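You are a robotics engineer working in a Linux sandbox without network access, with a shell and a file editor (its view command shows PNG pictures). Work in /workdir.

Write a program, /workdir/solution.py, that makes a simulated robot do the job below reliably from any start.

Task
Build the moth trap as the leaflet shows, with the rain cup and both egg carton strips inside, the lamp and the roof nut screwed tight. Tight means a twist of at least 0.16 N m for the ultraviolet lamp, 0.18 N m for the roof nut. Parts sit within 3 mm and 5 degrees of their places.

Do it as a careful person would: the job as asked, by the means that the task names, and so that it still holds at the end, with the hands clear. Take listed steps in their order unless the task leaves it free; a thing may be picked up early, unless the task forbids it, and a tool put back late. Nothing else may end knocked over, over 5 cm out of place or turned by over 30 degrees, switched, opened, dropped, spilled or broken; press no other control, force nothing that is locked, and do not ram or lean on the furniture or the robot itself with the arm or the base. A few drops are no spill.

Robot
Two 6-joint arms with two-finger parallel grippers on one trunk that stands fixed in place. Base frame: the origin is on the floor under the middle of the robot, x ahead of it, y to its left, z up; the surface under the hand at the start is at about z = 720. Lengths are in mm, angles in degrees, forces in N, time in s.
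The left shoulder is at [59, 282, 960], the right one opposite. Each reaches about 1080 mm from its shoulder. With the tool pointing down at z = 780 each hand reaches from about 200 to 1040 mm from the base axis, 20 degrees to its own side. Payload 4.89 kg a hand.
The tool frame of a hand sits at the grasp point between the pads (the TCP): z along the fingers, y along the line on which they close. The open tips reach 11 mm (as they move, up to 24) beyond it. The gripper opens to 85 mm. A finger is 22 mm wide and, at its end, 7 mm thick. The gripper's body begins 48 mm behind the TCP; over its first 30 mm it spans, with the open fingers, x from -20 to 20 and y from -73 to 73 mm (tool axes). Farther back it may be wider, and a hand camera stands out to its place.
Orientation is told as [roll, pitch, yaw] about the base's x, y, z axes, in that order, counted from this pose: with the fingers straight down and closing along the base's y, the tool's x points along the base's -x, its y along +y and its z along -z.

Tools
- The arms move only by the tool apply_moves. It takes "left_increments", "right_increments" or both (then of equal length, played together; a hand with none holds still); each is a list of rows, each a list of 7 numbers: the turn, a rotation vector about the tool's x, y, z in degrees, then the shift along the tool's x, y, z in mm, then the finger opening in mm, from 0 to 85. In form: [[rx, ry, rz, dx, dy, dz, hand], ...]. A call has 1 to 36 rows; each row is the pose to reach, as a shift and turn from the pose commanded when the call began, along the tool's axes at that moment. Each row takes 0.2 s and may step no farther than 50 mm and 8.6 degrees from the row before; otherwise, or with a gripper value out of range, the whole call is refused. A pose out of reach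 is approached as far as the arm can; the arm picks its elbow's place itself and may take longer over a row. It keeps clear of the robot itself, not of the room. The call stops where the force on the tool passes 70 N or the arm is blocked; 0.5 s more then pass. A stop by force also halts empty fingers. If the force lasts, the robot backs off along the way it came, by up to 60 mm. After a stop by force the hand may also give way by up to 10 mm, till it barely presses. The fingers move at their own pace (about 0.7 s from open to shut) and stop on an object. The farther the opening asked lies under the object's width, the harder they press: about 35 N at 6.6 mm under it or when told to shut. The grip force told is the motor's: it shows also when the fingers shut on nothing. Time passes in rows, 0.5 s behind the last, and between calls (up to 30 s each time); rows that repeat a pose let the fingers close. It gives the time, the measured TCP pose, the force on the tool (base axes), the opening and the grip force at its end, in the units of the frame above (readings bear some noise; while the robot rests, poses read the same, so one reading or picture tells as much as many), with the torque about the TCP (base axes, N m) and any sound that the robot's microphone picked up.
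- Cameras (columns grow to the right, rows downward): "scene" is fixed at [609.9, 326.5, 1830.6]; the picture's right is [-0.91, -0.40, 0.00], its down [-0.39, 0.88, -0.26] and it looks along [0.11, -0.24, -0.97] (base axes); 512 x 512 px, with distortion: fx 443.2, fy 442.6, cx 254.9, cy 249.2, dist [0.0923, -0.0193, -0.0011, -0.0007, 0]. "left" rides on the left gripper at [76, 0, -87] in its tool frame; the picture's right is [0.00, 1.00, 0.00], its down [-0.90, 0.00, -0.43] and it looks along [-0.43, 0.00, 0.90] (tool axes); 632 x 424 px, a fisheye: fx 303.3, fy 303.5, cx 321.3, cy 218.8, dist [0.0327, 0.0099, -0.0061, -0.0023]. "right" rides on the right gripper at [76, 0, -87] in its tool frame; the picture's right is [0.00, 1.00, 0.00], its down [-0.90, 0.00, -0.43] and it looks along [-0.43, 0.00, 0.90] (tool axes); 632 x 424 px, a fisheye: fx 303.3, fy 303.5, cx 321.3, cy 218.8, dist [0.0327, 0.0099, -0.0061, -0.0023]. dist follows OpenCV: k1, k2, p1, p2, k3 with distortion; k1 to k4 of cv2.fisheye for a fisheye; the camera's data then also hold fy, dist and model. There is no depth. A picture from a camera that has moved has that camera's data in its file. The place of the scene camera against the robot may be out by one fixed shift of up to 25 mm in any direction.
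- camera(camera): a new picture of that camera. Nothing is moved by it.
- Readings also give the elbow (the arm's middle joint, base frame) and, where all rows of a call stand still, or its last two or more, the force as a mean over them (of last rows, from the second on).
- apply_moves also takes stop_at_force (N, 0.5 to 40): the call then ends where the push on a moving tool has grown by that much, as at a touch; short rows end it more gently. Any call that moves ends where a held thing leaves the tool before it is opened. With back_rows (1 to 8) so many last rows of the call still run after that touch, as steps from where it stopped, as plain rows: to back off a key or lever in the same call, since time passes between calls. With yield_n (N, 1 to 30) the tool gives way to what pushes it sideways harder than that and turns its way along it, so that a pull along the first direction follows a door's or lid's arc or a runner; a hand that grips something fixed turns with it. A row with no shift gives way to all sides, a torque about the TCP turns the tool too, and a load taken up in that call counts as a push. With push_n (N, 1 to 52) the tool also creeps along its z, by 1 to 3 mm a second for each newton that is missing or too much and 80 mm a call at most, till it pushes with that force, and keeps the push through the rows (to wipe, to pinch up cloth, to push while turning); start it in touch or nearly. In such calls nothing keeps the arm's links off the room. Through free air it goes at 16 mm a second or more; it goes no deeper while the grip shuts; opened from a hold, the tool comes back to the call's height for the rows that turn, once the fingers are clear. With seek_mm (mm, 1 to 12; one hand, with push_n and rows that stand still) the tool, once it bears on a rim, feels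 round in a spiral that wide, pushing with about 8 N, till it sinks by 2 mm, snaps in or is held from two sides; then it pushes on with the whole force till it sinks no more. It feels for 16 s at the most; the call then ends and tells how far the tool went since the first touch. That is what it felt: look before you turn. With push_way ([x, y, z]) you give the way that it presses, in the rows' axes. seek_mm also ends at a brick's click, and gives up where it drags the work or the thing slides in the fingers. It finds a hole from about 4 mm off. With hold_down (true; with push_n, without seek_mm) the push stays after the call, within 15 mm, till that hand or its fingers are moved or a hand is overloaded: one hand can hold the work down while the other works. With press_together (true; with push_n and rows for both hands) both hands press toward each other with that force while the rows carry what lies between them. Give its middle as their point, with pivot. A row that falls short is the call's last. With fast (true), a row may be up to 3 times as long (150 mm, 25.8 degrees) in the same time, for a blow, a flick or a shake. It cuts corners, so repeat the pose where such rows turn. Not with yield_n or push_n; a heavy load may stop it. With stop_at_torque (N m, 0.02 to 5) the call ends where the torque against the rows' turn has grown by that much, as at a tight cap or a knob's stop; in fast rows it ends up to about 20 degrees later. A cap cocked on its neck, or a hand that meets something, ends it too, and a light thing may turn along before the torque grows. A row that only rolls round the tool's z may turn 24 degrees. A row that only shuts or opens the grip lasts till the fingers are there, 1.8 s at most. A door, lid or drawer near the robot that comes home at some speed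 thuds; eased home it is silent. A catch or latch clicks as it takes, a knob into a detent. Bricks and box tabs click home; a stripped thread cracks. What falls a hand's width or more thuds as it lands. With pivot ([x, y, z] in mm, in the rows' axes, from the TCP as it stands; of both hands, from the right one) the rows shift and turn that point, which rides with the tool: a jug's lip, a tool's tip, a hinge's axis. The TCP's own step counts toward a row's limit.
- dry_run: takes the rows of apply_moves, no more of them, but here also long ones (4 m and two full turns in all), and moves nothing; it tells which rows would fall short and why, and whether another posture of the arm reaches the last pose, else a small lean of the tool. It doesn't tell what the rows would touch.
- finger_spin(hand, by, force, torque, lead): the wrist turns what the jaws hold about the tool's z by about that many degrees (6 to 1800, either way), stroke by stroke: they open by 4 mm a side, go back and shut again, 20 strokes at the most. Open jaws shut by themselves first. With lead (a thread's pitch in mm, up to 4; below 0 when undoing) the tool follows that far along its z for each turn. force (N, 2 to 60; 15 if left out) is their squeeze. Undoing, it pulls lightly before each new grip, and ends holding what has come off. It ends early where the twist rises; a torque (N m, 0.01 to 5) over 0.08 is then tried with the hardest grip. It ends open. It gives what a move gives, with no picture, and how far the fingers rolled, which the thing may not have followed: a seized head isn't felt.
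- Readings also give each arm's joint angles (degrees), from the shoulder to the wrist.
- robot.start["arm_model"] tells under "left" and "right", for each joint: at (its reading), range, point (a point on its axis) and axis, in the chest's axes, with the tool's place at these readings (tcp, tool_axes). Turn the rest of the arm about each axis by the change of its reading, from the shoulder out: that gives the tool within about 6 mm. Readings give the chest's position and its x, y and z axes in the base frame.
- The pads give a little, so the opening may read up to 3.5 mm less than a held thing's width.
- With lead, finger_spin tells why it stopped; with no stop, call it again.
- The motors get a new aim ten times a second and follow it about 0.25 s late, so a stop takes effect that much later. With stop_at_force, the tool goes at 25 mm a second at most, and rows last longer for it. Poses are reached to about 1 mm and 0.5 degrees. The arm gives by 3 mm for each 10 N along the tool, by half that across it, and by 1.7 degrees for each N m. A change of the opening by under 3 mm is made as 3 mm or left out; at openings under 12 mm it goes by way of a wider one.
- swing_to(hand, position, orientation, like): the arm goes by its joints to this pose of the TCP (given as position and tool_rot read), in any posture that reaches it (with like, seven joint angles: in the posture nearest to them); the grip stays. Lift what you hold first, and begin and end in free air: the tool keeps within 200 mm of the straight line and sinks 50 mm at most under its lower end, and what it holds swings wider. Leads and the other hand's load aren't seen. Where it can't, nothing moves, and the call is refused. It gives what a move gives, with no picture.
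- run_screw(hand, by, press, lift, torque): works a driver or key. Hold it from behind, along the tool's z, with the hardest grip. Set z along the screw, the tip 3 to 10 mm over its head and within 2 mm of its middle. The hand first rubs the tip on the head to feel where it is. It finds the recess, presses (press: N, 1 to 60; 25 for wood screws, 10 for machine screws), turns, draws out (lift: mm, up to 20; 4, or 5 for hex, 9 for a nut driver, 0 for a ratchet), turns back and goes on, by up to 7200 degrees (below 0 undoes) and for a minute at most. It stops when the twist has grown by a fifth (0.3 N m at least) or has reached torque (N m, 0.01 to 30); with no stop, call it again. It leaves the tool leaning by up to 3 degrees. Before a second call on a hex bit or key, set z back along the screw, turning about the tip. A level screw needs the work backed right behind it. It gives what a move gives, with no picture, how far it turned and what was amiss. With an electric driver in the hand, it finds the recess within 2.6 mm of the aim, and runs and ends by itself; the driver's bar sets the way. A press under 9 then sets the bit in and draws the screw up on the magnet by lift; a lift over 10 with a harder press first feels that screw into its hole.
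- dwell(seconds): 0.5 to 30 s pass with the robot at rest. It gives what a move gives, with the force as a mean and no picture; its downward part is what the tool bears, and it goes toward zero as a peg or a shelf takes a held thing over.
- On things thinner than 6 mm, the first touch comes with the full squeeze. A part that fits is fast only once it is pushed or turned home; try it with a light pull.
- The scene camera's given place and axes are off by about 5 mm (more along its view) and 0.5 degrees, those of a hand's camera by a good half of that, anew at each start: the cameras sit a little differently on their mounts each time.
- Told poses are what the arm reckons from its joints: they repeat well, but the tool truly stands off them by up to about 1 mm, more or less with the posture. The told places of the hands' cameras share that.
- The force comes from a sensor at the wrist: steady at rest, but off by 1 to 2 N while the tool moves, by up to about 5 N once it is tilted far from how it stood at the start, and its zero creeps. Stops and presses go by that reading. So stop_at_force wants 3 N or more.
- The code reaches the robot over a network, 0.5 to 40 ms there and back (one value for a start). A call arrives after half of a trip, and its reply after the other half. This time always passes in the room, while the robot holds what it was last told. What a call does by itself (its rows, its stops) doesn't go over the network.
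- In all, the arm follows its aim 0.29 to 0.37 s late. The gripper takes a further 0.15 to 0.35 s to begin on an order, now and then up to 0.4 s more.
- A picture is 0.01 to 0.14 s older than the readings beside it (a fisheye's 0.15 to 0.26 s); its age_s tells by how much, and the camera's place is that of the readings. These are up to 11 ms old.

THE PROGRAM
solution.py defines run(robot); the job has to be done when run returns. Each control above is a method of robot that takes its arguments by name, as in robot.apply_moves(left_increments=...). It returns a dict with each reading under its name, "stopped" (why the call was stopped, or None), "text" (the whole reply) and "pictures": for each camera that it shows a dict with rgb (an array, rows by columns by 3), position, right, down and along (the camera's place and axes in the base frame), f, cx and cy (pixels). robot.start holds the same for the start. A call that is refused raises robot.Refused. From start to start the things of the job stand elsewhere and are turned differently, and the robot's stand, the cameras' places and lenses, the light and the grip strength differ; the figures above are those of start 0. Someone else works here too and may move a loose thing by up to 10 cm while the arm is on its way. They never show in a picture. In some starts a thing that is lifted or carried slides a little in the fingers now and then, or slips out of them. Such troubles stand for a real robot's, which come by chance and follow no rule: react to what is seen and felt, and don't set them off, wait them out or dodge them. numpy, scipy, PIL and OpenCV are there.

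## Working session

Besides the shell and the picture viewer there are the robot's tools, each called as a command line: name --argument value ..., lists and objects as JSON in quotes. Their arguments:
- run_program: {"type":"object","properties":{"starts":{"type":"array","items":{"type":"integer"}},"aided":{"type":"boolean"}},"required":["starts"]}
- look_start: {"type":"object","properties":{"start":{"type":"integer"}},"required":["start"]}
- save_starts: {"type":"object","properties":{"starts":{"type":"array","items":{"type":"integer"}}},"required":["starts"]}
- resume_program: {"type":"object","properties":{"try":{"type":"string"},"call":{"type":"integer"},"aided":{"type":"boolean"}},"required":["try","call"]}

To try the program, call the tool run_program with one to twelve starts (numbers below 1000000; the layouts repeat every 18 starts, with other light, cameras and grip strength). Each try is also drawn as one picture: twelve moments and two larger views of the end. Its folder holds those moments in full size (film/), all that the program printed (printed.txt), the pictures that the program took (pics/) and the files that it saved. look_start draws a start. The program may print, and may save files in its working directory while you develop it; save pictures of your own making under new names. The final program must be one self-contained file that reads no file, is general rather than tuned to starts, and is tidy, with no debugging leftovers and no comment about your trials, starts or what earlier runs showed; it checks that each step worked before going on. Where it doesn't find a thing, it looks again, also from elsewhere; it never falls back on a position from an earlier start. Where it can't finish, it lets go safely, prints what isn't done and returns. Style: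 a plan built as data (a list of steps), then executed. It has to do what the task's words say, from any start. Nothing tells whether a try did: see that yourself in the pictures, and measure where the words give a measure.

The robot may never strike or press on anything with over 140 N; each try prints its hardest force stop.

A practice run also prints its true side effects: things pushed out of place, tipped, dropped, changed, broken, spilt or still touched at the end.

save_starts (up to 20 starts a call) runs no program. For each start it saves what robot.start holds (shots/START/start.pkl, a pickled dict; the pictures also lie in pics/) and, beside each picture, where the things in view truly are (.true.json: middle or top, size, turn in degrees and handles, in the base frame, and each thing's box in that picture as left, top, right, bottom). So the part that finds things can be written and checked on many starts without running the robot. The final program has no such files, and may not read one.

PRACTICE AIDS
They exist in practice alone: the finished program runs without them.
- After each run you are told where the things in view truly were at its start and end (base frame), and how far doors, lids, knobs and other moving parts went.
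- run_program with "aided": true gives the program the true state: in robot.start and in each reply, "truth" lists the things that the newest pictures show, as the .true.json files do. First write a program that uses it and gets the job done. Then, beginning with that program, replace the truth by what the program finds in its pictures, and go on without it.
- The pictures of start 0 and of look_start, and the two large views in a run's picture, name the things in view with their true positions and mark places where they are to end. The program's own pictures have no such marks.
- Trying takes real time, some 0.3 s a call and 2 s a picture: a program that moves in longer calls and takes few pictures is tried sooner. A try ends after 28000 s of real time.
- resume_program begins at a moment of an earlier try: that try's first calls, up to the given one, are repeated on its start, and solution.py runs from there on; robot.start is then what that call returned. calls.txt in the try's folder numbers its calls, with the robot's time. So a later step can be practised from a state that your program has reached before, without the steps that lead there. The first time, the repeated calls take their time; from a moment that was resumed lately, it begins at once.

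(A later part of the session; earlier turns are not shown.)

View /workdir/v/m1.png

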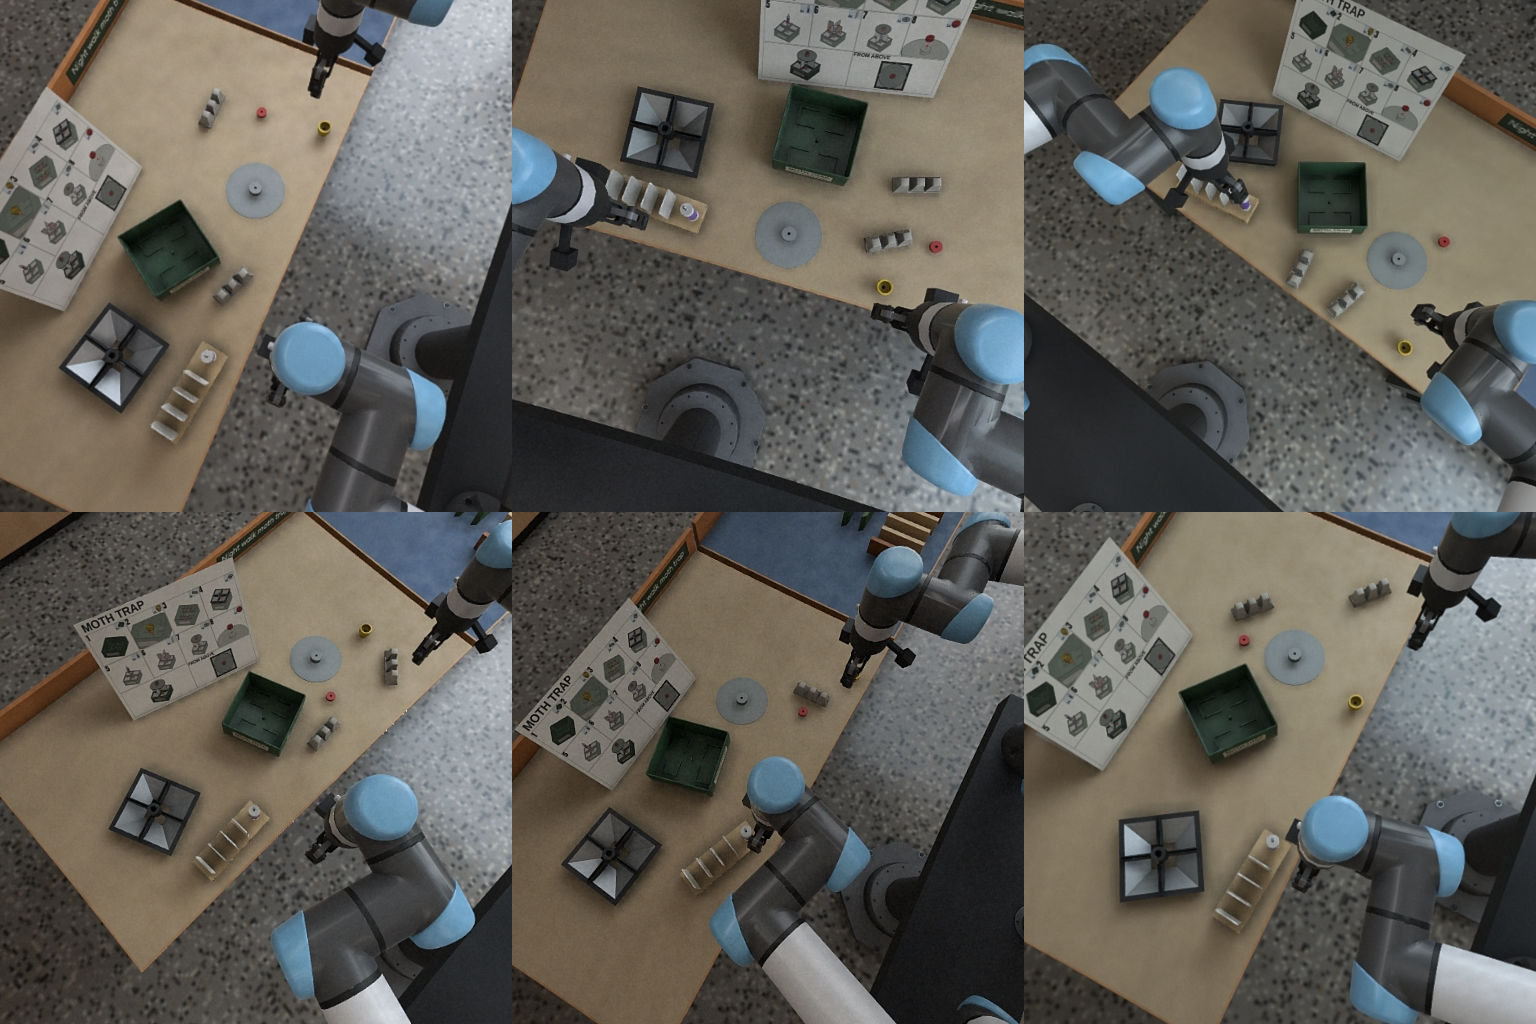

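View /workdir/v/m2.png

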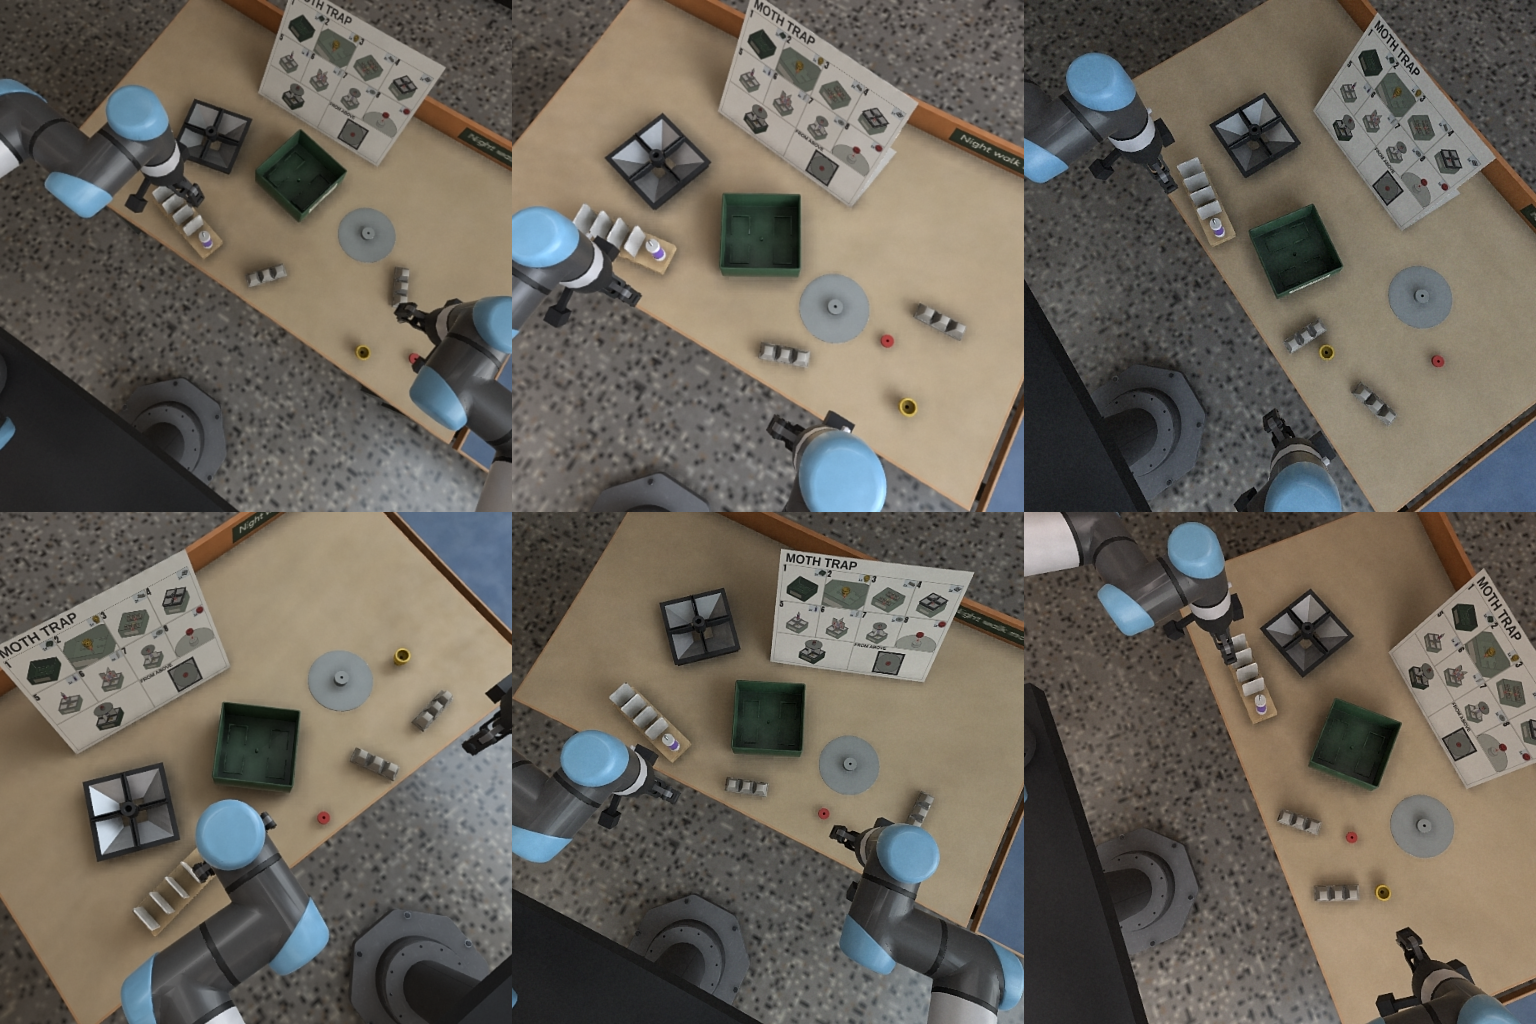

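View /workdir/v/m3.png

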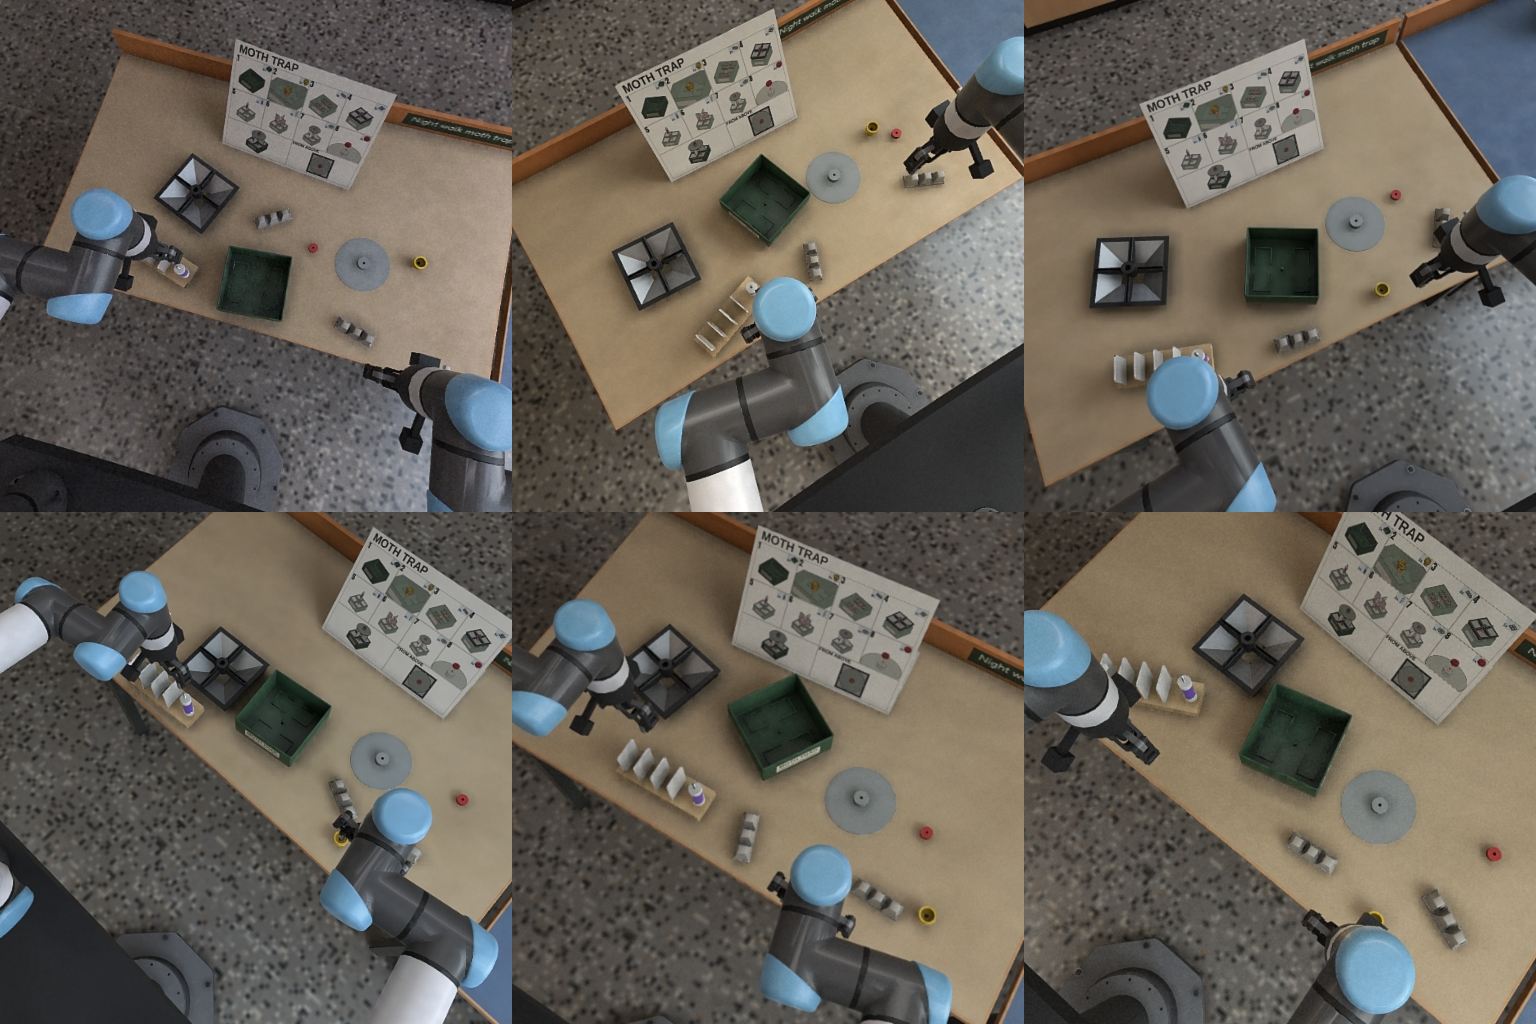

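```bash
cd /workdir; ls; python3 -c "
import cv2
im=cv2.imread('shots/10/pics/000_scene.png')
cv2.imwrite('v/leaf.png',cv2.resize(im[25:180,250:470],None,fx=6,fy=6,interpolation=cv2.INTER_CUBIC))
"; which gcc g++ cc clang; pip list 2>/dev/null | head -50
```

```text
pics
shots
start0
vwhich: no gcc in (/usr/local/sbin:/usr/local/bin:/usr/sbin:/usr/bin:/sbin:/bin)
which: no g++ in (/usr/local/sbin:/usr/local/bin:/usr/sbin:/usr/bin:/sbin:/bin)
which: no cc in (/usr/local/sbin:/usr/local/bin:/usr/sbin:/usr/bin:/sbin:/bin)
which: no clang in (/usr/local/sbin:/usr/local/bin:/usr/sbin:/usr/bin:/sbin:/bin)
```

look_start --start 10

```text
time_s: 0.0
left_position: [529.8, 182.9, 1010.2]
left_tool_rot: [0.0, 0.0, 0.0]
left_force: [0.0, 0.0, 0.0]
left_torque: [0.0, 0.0, 0.0]
left_finger_gap: 85.1
left_finger_force: 0.1
left_joint angles: [12.0, 5.3, 0.0, 104.2, 109.6, 90.0, 12.0]
left_elbow: [97.1, 405.1, 1383.1]
right_position: [606.2, -248.9, 995.8]
right_tool_rot: [0.0, 0.0, 0.0]
right_force: [0.0, 0.0, 0.0]
right_torque: [0.0, 0.0, 0.0]
right_finger_gap: 85.1
right_finger_force: 0.1
right_joint angles: [3.9, 12.2, 0.0, 98.4, 110.5, 90.0, 3.9]
right_elbow: [149.0, -406.9, 1375.0]
chest position: [0.1, 0.0, 960.1]
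chest axes: [[1.0, -0.0004, 0.0], [0.0004, 1.0, 0.0], [0.0, 0.0, 1.0]]
pictures: runs/002_start10/pics/000_scene.png, runs/002_start10/pics/000_right.png, runs/002_start10/pics/000_left.png
```

```bash
cd /workdir; cat > lib0.py <<'EOF'
import math, pickle
import numpy as np
import cv2
from scipy.spatial.transform import Rotation as Rot

R0 = np.diag([-1.0, 1.0, -1.0])

def rot_of(rpy):
    return Rot.from_euler('xyz', rpy, degrees=True).as_matrix() @ R0

def rpy_of(R):
    return Rot.from_matrix(R @ R0).as_euler('xyz', degrees=True)

def down(yaw, pitch=0.0, roll=0.0):
    return rot_of([roll, pitch, yaw])

class Cam:
    def __init__(s, p):
        s.p = np.array(p['position'], float)
        R = np.array([p['right'], p['down'], p['along']], float)
        u, _, vt = np.linalg.svd(R)
        s.R = u @ vt
        s.K = np.array([[p['f'], 0, p['cx']], [0, p.get('fy', p['f']), p['cy']], [0, 0, 1.0]])
        s.d = np.array(p['dist'], float)
        s.fish = p['model'] == 'fisheye'
        s.rgb = p.get('rgb')
    def project(s, P):
        P = np.asarray(P, float)
        c = (P.reshape(-1, 3) - s.p) @ s.R.T
        if s.fish:
            r = np.hypot(c[:, 0], c[:, 1]) + 1e-12
            t = np.arctan2(r, c[:, 2]); t2 = t * t
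            td = t * (1 + t2 * (s.d[0] + t2 * (s.d[1] + t2 * (s.d[2] + t2 * s.d[3]))))
            x, y = c[:, 0] * td / r, c[:, 1] * td / r
        else:
            a, b = c[:, 0] / c[:, 2], c[:, 1] / c[:, 2]
            r2 = a * a + b * b
            k = 1 + r2 * (s.d[0] + r2 * (s.d[1] + r2 * s.d[4]))
            x = a * k + 2 * s.d[2] * a * b + s.d[3] * (r2 + 2 * a * a)
            y = b * k + s.d[2] * (r2 + 2 * b * b) + 2 * s.d[3] * a * b
        return np.stack([s.K[0, 0] * x + s.K[0, 2], s.K[1, 1] * y + s.K[1, 2]], -1).reshape(P.shape[:-1] + (2,))
    def rays(s, uv):
        uv = np.asarray(uv, float).reshape(-1, 1, 2)
        n = (cv2.fisheye.undistortPoints(uv, s.K, s.d) if s.fish else cv2.undistortPoints(uv, s.K, s.d)).reshape(-1, 2)
        d = np.c_[n, np.ones(len(n))] @ s.R
        return d / np.linalg.norm(d, axis=1, keepdims=True)
    def at_z(s, uv, z):
        d = s.rays(uv)
        return s.p + d * ((z - s.p[2]) / d[:, 2])[:, None]
EOF
python3 -c "
from lib0 import *
s=pickle.load(open('shots/10/start.pkl','rb'))
c=Cam(s['pictures']['scene'])
print(c.at_z([[259,150],[419,170]],720))
for z in (800,850,900,950,1000): print(z,c.at_z([[269,37],[461,60]],z))
"
```

```text
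[[ 957.32052714  151.64435332  720.        ]
 [1101.16325429 -260.89366863  720.        ]]
800 [[1217.88824712  255.80955409  800.        ]
 [1379.15815816 -219.82176741  800.        ]]
850 [[1185.39898835  241.10295629  850.        ]
 [1339.1943948  -212.48390277  850.        ]]
900 [[1152.90972959  226.39635849  900.        ]
 [1299.23063145 -205.14603814  900.        ]]
950 [[1120.42047082  211.6897607   950.        ]
 [1259.26686809 -197.8081735   950.        ]]
1000 [[1087.93121206  196.9831629  1000.        ]
 [1219.30310474 -190.47030886 1000.        ]]
```

View /workdir/v/leaf.png

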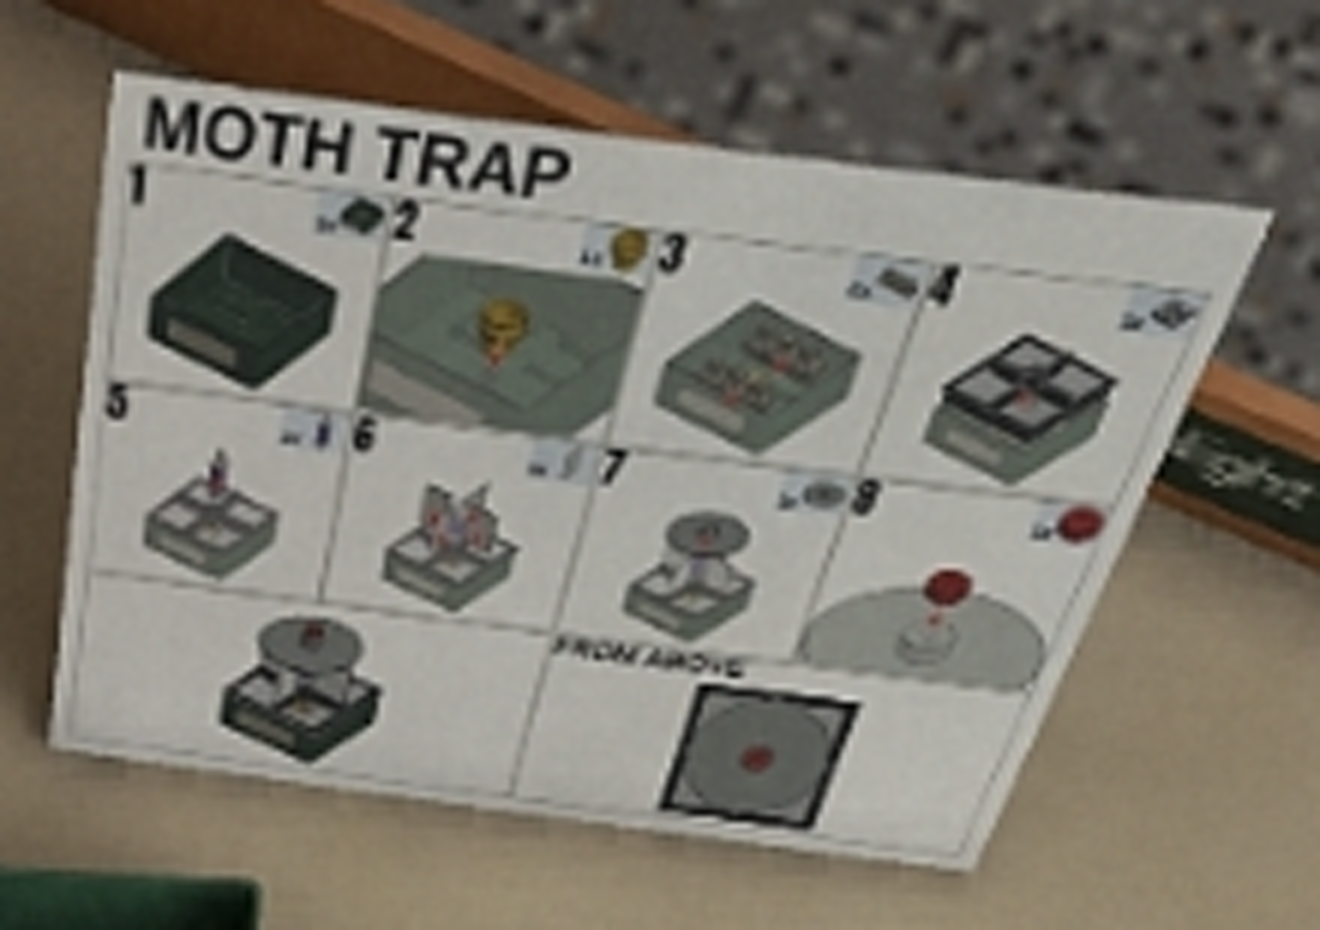

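View /workdir/runs/002_start10/pics/000_scene.png

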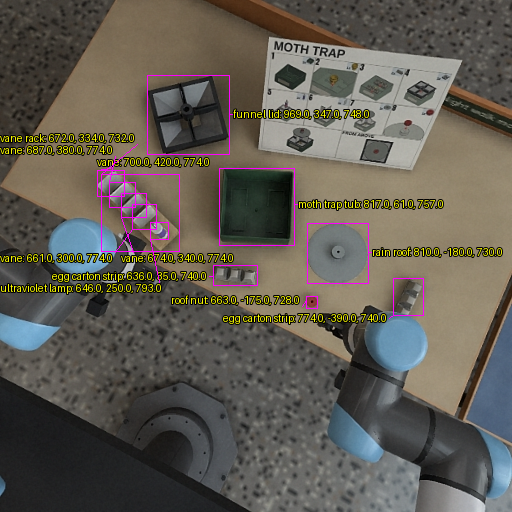

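```bash
cd /workdir; cat > lib1.py <<'EOF'

class Arm:
    def __init__(s, robot, side):
        s.robot, s.side = robot, side
        s.last = robot.start
        s.p = np.array(robot.start[side + '_position'], float)
        s.R = rot_of(robot.start[side + '_tool_rot'])
        s.gap = 85.0
    def read(s, r):
        s.last = r
        s.mp = np.array(r[s.side + '_position'], float)
        s.mR = rot_of(r[s.side + '_tool_rot'])
        return r
    def go(s, p=None, R=None, gap=None, step=45.0, turn=8.0, hold=0, **kw):
        p = s.p if p is None else np.array(p, float)
        R = s.R if R is None else R
        gap = s.gap if gap is None else gap
        while True:
            d = s.R.T @ (p - s.p)
            rv = Rot.from_matrix(s.R.T @ R).as_rotvec(degrees=True)
            n = max(1, math.ceil(np.linalg.norm(d) / step), math.ceil(np.linalg.norm(rv) / turn))
            m = min(n, 36 - hold)
            rows = [list(rv * k / n) + list(d * k / n) + [gap] for k in range(1, m + 1)]
            rows += [rows[-1]] * hold
            rows = [[float(x) for x in r] for r in rows]
            r = s.read(s.robot.apply_moves(**{s.side + '_increments': rows}, **kw))
            s.gap = gap
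            if r['stopped']:
                s.p, s.R = s.mp, s.mR
                return r
            s.p = s.p + s.R @ (d * m / n)
            s.R = s.R @ Rot.from_rotvec(rv * m / n, degrees=True).as_matrix()
            if m == n:
                return r
    def snap(s):
        r = s.robot.camera(camera=s.side)
        return r

CAMP = np.array([76.0, 0, -87.0]); CAMD = np.array([-0.43, 0, 0.903])
def view_pose(target, R, dist):
    return np.array(target, float) - R @ (CAMP + CAMD * dist)
EOF
cat > body.py <<'EOF'

def run(robot):
    L, Rr = Arm(robot, 'left'), Arm(robot, 'right')
    T = {}
    for t in robot.start['truth']:
        T.setdefault(t['name'], []).append(t)
    print(robot.start['truth'])
    def shot(a, name, target, R, dist):
        p = view_pose(target, R, dist)
        hi = max(a.p[2], p[2], 930)
        a.go([a.p[0], a.p[1], hi])
        a.go([p[0], p[1], hi], R)
        r = a.go(p, R, hold=1)
        print(name, np.round(p), r['stopped'], r[a.side + '_position'], r[a.side + '_tool_rot'], list(r['pictures']))
        r = a.snap()
        pickle.dump(r, open(name + '.pkl', 'wb'))
        return r
    bl, br, tl = np.array([957, 152, 720.]), np.array([1101, -261, 720.]), np.array([1114, 209, 960.])
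    def leaf(u, v): return bl + (br - bl) * u + (tl - bl) * v
    Rl = down(-180 + 180 + 19, -35)
    for i, (u, v) in enumerate([(0.87, 0.75), (0.62, 0.75), (0.37, 0.75), (0.15, 0.75), (0.15, 0.42), (0.37, 0.42), (0.62, 0.42), (0.87, 0.42)]):
        p = view_pose(leaf(u, v), Rl, 185)
        r = Rr.go(p, Rl, hold=1)
        print(i, np.round(p), r['stopped'], r['right_position'])
        pickle.dump(Rr.snap(), open(f'leaf{i}.pkl', 'wb'))
    print(r['text'])
    r = Rr.go(view_pose(leaf(0.27, 0.22), Rl, 200), Rl, hold=1); pickle.dump(Rr.snap(), open(f'leaf8.pkl', 'wb'))
    Rr.go(Rr.p + [-60, 0, 80])
    c = T['moth trap tub'][0]['centre']
    shot(Rr, 'tub_a', [c[0], c[1], 740], down(23, 25), 240)
    shot(Rr, 'tub_b', [c[0], c[1], 740], down(23, 0), 200)
    c = T['rain roof'][0]['centre']
    shot(Rr, 'roof_a', c, down(0, 0), 170)
    shot(Rr, 'roof_b', c, down(0, -35), 200)
    c = T['roof nut'][0]['centre']
    shot(Rr, 'nut_a', c, down(0, 10), 150)
    shot(Rr, 'nut_b', c, down(0, -25), 175)
    c = T['rain cup'][0]['centre']
    shot(Rr, 'cup_a', c, down(0, 22), 150)
    shot(Rr, 'cup_b', c, down(0, -25), 175)
    c = [t for t in T['egg carton strip'] if t['centre'][1] > 0][0]['centre']
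    shot(Rr, 'egg_a', c, down(18, 22), 170)
    shot(Rr, 'egg_b', c, down(18, -30), 185)
    Rr.go(Rr.p + [0, 0, 200])
    Rr.go([550, -350, 1000], down(0))
    c = T['funnel lid'][0]['centre']
    shot(L, 'lid_a', c, down(41, 25), 230)
    shot(L, 'lid_b', c, down(41, 0), 170)
    shot(L, 'lid_c', c, down(-49, -25), 210)
    c = T['ultraviolet lamp'][0]['centre']
    shot(L, 'lamp_a', [c[0], c[1], 830], down(0, 0), 165)
    shot(L, 'lamp_b', c, down(-18, -45), 190)
    c = T['vane rack'][0]['centre']
    shot(L, 'rack_a', [c[0], c[1], 780], down(-18, 25), 200)
    shot(L, 'rack_b', [c[0], c[1], 780], down(-18, -30), 200)
    c = max(T['vane'], key=lambda t: t['centre'][1])['centre']
    shot(L, 'rack_c', c, down(-80, -40), 190)
    L.go(L.p + [0, 0, 150])
EOF
cat lib0.py lib1.py body.py > solution.py
```

```text
(no output)
```

run_program --starts '[10]' --aided true

```text
start 10: the program ran to its end; ended at 105 s after 94 calls; force stops 0; side effects: none; picture: runs/003_start10/film.png
truly, at the start (base frame, mm): moth trap tub middle [817.0, 61.0, 757.0], turned -157.0 degrees; egg carton strip middle [636.0, 35.0, 740.0], turned -72.0 degrees; egg carton strip middle [774.0, -390.0, 740.0], turned -2.0 degrees; rain cup middle [642.0, -282.0, 737.0], turned 83.0 degrees; funnel lid middle [969.0, 347.0, 748.0], turned 131.0 degrees; vane middle [700.0, 420.0, 774.0], turned -108.0 degrees; vane middle [687.0, 380.0, 774.0], turned -108.0 degrees; vane middle [674.0, 340.0, 774.0], turned -108.0 degrees; vane middle [661.0, 300.0, 774.0], turned -108.0 degrees; rain roof middle [810.0, -180.0, 730.0], turned -90.0 degrees; ultraviolet lamp middle [646.0, 250.0, 793.0], turned -108.0 degrees; roof nut middle [663.0, -175.0, 728.0],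 turned -57.0 degrees; vane rack middle [672.0, 334.0, 732.0], turned -108.0 degrees
truly, at the end (base frame, mm): moth trap tub middle [817.0, 61.0, 757.0], turned -157.0 degrees; egg carton strip middle [636.0, 35.0, 740.0], turned -72.0 degrees; egg carton strip middle [774.0, -390.0, 740.0], turned -2.0 degrees; rain cup middle [642.0, -282.0, 737.0], turned 83.0 degrees; funnel lid middle [969.0, 347.0, 748.0], turned 131.0 degrees; vane middle [700.0, 420.0, 774.0], turned -108.0 degrees; vane middle [687.0, 380.0, 774.0], turned -108.0 degrees; vane middle [674.0, 340.0, 774.0], turned -108.0 degrees; vane middle [661.0, 300.0, 774.0], turned -108.0 degrees; rain roof middle [810.0, -180.0, 730.0], turned -90.0 degrees; ultraviolet lamp middle [646.0, 250.0, 793.0], turned -108.0 degrees; roof nut middle [663.0, -175.0, 728.0], turned -57.0 degrees; vane rack middle [672.0, 334.0, 732.0], turned -108.0 degrees
 'foot_top_z': [720.0, 744.0]}]
0 [1154. -180.  964.] None [1045.6, -193.5, 969.1]
1 [1118.  -77.  964.] None [1015.9, -88.7, 971.1]
2 [1082.   26.  964.] None [1008.3, -65.6, 971.1]
3 [1050.  117.  964.] None [997.4, -36.1, 971.5]
4 [998.  98. 884.] None [936.4, -52.3, 897.7]
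5 [1030.    7.  884.] None [963.0, -145.1, 896.3]
6 [1066.  -96.  884.] None [992.5, -250.4, 894.0]
7 [1102. -199.  884.] None [1021.8, -355.1, 892.1]
time_s: 12.7
left_position: [529.6, 183.1, 1010.2]
left_tool_rot: [0.0, 0.0, 0.0]
left_force: [-0.4, -0.1, 0.0]
left_torque: [0.02, -0.05, -0.01]
left_finger_gap: 85.1
left_finger_force: 0.1
left_joint angles: [12.0, 5.3, 0.0, 104.3, 109.5, 90.0, 12.0]
left_elbow: [97.1, 405.1, 1383.1]
right_position: [1021.8, -355.1, 892.1]
right_tool_rot: [1.2, -29.3, 15.0]
right_force: [0.4, -1.3, -2.2]
right_torque: [0.19, -0.08, 0.1]
right_finger_gap: 85.1
right_finger_force: 0.0
right_joint angles: [-7.1, 61.2, 0.0, 44.7, 133.0, 78.3, -19.5]
right_elbow: [430.0, -458.9, 1165.2]
right joints allow a turn about the tool's z of: [190.0, -150.0]
chest position: [0.1, -0.1, 960.1]
chest axes: [[1.0, -0.0001, 0.0], [0.0001, 1.0, 0.0], [0.0, 0.0, 1.0]]
tub_a [845.  73. 869.] None [811.7, -74.7, 896.9] [0.7, 15.5, 18.6] []
tub_b [808.  57. 834.] None [779.2, -84.9, 856.2] [0.7, -9.3, 18.2] []
roof_a [ 813. -180.  797.] None [772.2, -318.2, 801.2] [4.7, -8.3, -4.6] []
roof_b [ 748. -180.  801.] None [708.2, -313.4, 796.2] [6.2, -43.0, -8.7] []
nut_a [ 683. -175.  774.] None [648.3, -301.0, 760.1] [4.6, 1.7, -4.1] []
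nut_b [ 634. -175.  793.] None [596.6, -298.3, 772.3] [5.3, -33.1, -6.9] []
cup_a [ 671. -282.  778.] None [627.8, -406.4, 753.9] [4.4, 13.5, -3.3] []
cup_b [ 613. -282.  802.] None [566.7, -403.4, 769.4] [5.5, -33.1, -7.2] []
egg_a [662.  44. 801.] None [639.8, -83.7, 800.9] [1.8, 12.8, 14.2] []
egg_b [595.  22. 808.] None [571.0, -100.5, 796.2] [2.2, -39.4, 12.5] []
lid_a [992. 367. 867.] None [878.2, 319.6, 867.6] [-2.1, 17.9, 28.8] []
lid_b [971. 349. 815.] None [861.6, 308.0, 812.4] [-1.9, -7.0, 29.8] []
lid_c [932. 390. 835.] None [828.7, 355.0, 830.3] [8.1, -26.5, -63.8] []
lamp_a [651. 250. 892.] None [520.5, 271.5, 847.1] [3.3, -6.5, -11.6] []
lamp_b [585. 270. 849.] None [468.0, 296.9, 874.4] [4.9, -41.8, -29.1] []
rack_a [701. 325. 869.] None [590.2, 334.6, 894.5] [4.2, 28.2, -23.8] []
rack_b [619. 351. 856.] None [511.8, 372.3, 886.7] [4.1, -26.8, -27.8] []
rack_c [690. 478. 835.] None [599.0, 490.0, 873.2] [-1.4, -35.4, -87.0] []
```

```bash
cd /workdir; ls runs/003_start10 runs/003_start10/pics | head -80; head -c 1500 runs/003_start10/calls.txt; cat > mont.py <<'EOF'
import sys, pickle, cv2, numpy as np, os
def load(f):
    if f.endswith('.pkl'):
        r=pickle.load(open(f,'rb')); p=list(r['pictures'].values())[0]
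        return p['rgb'][:,:,::-1].copy()
    return cv2.imread(f)
def mont(files,cols,out,scale=1.0,rot=False,crop=None,gamma=1.0):
    ims=[]
    for f in files:
        im=load(f)
        if crop: im=im[crop[1]:crop[3],crop[0]:crop[2]]
        if rot: im=im[::-1,::-1].copy()
        if gamma!=1: im=(255*(im/255.)**gamma).astype(np.uint8)
        im=cv2.resize(im,None,fx=scale,fy=scale,interpolation=cv2.INTER_CUBIC)
        cv2.putText(im,os.path.basename(f),(4,14),0,0.5,(0,255,255),1)
        ims.append(im)
    h=max(i.shape[0] for i in ims); w=max(i.shape[1] for i in ims)
    ims=[cv2.copyMakeBorder(i,0,h-i.shape[0],0,w-i.shape[1],0) for i in ims]
    while len(ims)%cols: ims.append(np.zeros_like(ims[0]))
    cv2.imwrite(out,np.vstack([np.hstack(ims[i:i+cols]) for i in range(0,len(ims),cols)]))
EOF
python3 -c "
from mont import *
d='runs/003_start10/'
mont([d+f'leaf{i}.pkl' for i in (0,1,3,4,5,6)],2,'v/a.png',1.2,True)
"
```

```text
runs/003_start10:
calls.txt
cup_a.pkl
cup_b.pkl
egg_a.pkl
egg_b.pkl
film
film.png
lamp_a.pkl
lamp_b.pkl
leaf0.pkl
leaf1.pkl
leaf2.pkl
leaf3.pkl
leaf4.pkl
leaf5.pkl
leaf6.pkl
leaf7.pkl
leaf8.pkl
lid_a.pkl
lid_b.pkl
lid_c.pkl
nut_a.pkl
nut_b.pkl
pics
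printed.txt
rack_a.pkl
rack_b.pkl
rack_c.pkl
roof_a.pkl
roof_b.pkl
solution.py
tub_a.pkl
tub_b.pkl

runs/003_start10/pics:
000_left.json
000_left.png
000_right.json
000_right.png
000_scene.json
000_scene.png
002_right.json
002_right.png
004_right.json
004_right.png
007_right.json
007_right.png
009_right.json
009_right.png
011_right.json
011_right.png
013_right.json
013_right.png
016_right.json
016_right.png
018_right.json
018_right.png
020_right.json
020_right.png
026_right.json
026_right.png
031_right.json
031_right.png
036_right.json
036_right.png
040_right.json
040_right.png
045_right.json
045_right.png
050_right.json
050_right.png
055_right.json
055_right.png
060_right.json
060_right.png
065_right.json
065_right.png
069_right.json
069_right.png
1 3.1 s apply_moves
2 3.1 s camera
3 4.6 s apply_moves
4 4.6 s camera
5 5.4 s apply_moves
6 5.4 s camera
7 6.5 s apply_moves
8 6.5 s camera
9 8.1 s apply_moves
10 8.1 s camera
11 9.5 s apply_moves
12 9.5 s camera
13 11.1 s apply_moves
14 11.1 s camera
15 12.7 s apply_moves
16 12.8 s camera
17 14.8 s apply_moves
18 14.8 s camera
19 16.1 s apply_moves
20 16.9 s apply_moves
21 19.0 s apply_moves
22 20.2 s apply_moves
23 20.3 s camera
24 21.3 s apply_moves
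25 22.8 s apply_moves
26 24.3 s apply_moves
27 24.3 s camera
28 25.6 s apply_moves
29 27.4 s apply_moves
30 28.8 s apply_moves
31 28.9 s camera
32 30.1 s apply_moves
33 31.8 s apply_moves
34 33.2 s apply_moves
35 33.2 s camera
36 34.5 s apply_moves
37 36.4 s apply_moves
38 38.0 s apply_moves
39 38.0 s camera
40 39.5 s apply_moves
41 41.1 s apply_moves
42 42.8 s apply_moves
43 42.8 s camera
44 44.2 s apply_moves
45 46.1 s apply_moves
46 47.7 s apply_moves
47 47.7 s camera
48 49.2 s apply_moves
49 51.0 s apply_moves
50 52.5 s apply_moves
51 52.5 s camera
52 53.7 s apply_moves
53 56.1 s apply_moves
54 57.6 s apply_moves
55 57.6 s camera
56 58.8 s apply_moves
57 60.9 s apply_moves
58 62.3 s apply_moves
59 62.3 s camera
60 64.0 s apply_moves
61 66.4 s apply_moves
62 67.3 s apply_moves
63 70.1 s apply_moves
64 71.7 s apply_moves
65 71.8 s camera
66 72.8 s apply_moves
67 74.2 s apply_moves
68 75.7 s apply_moves
69 75.7 s camera
70 77.0 s apply_moves
71 80.0 s apply_moves
72 81.4 s apply_moves
73 81.5 s camera
74 82.7 s apply_moves
75 
```

View /workdir/v/a.png

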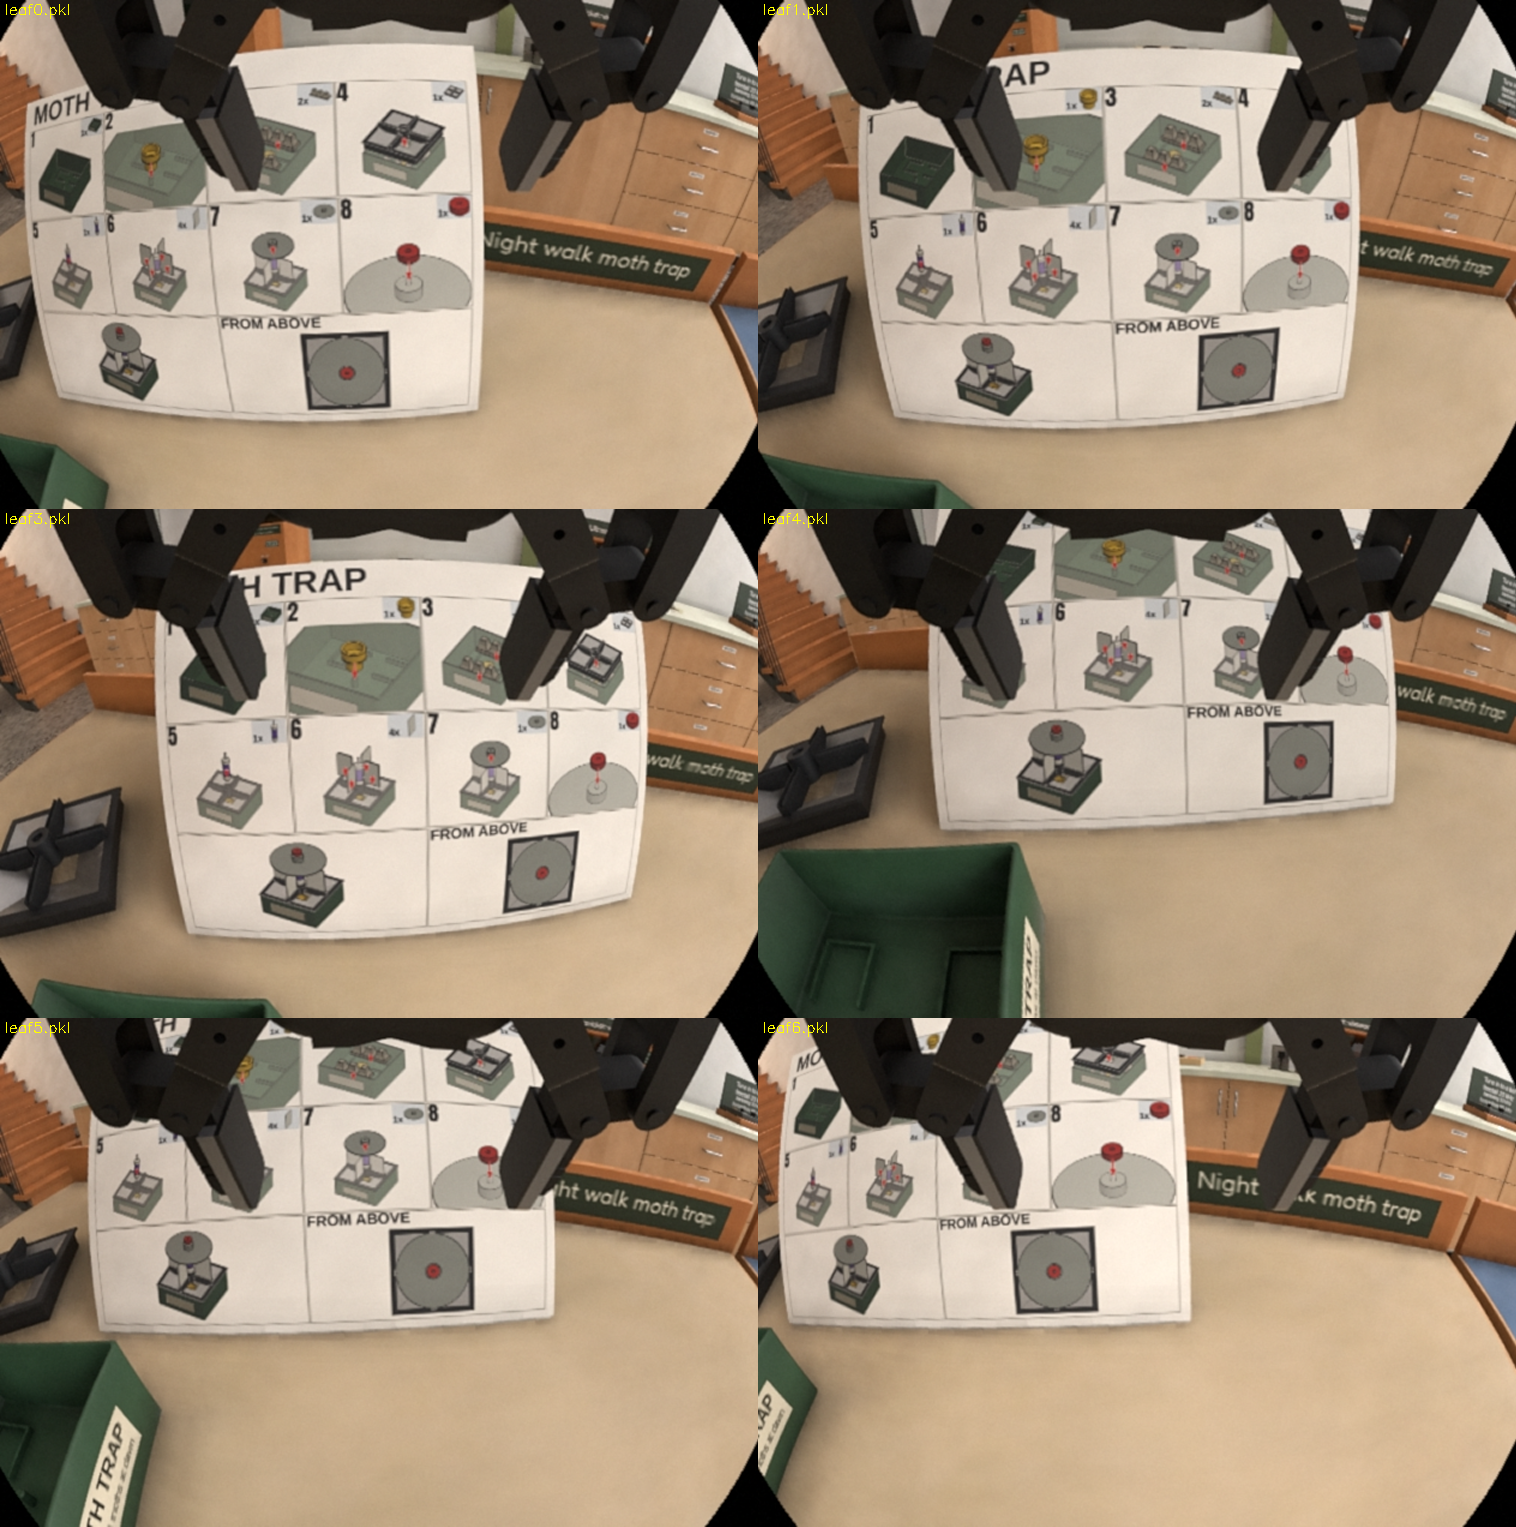

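```bash
cd /workdir; python3 -c "
from mont import *
d='runs/003_start10/'
mont([d+f'{i}.pkl' for i in ('tub_a','lid_b','lid_c','rack_b','rack_c','cup_b')],2,'v/a.png',1.2,True,gamma=0.7)
"
```

```text
(no output)
```

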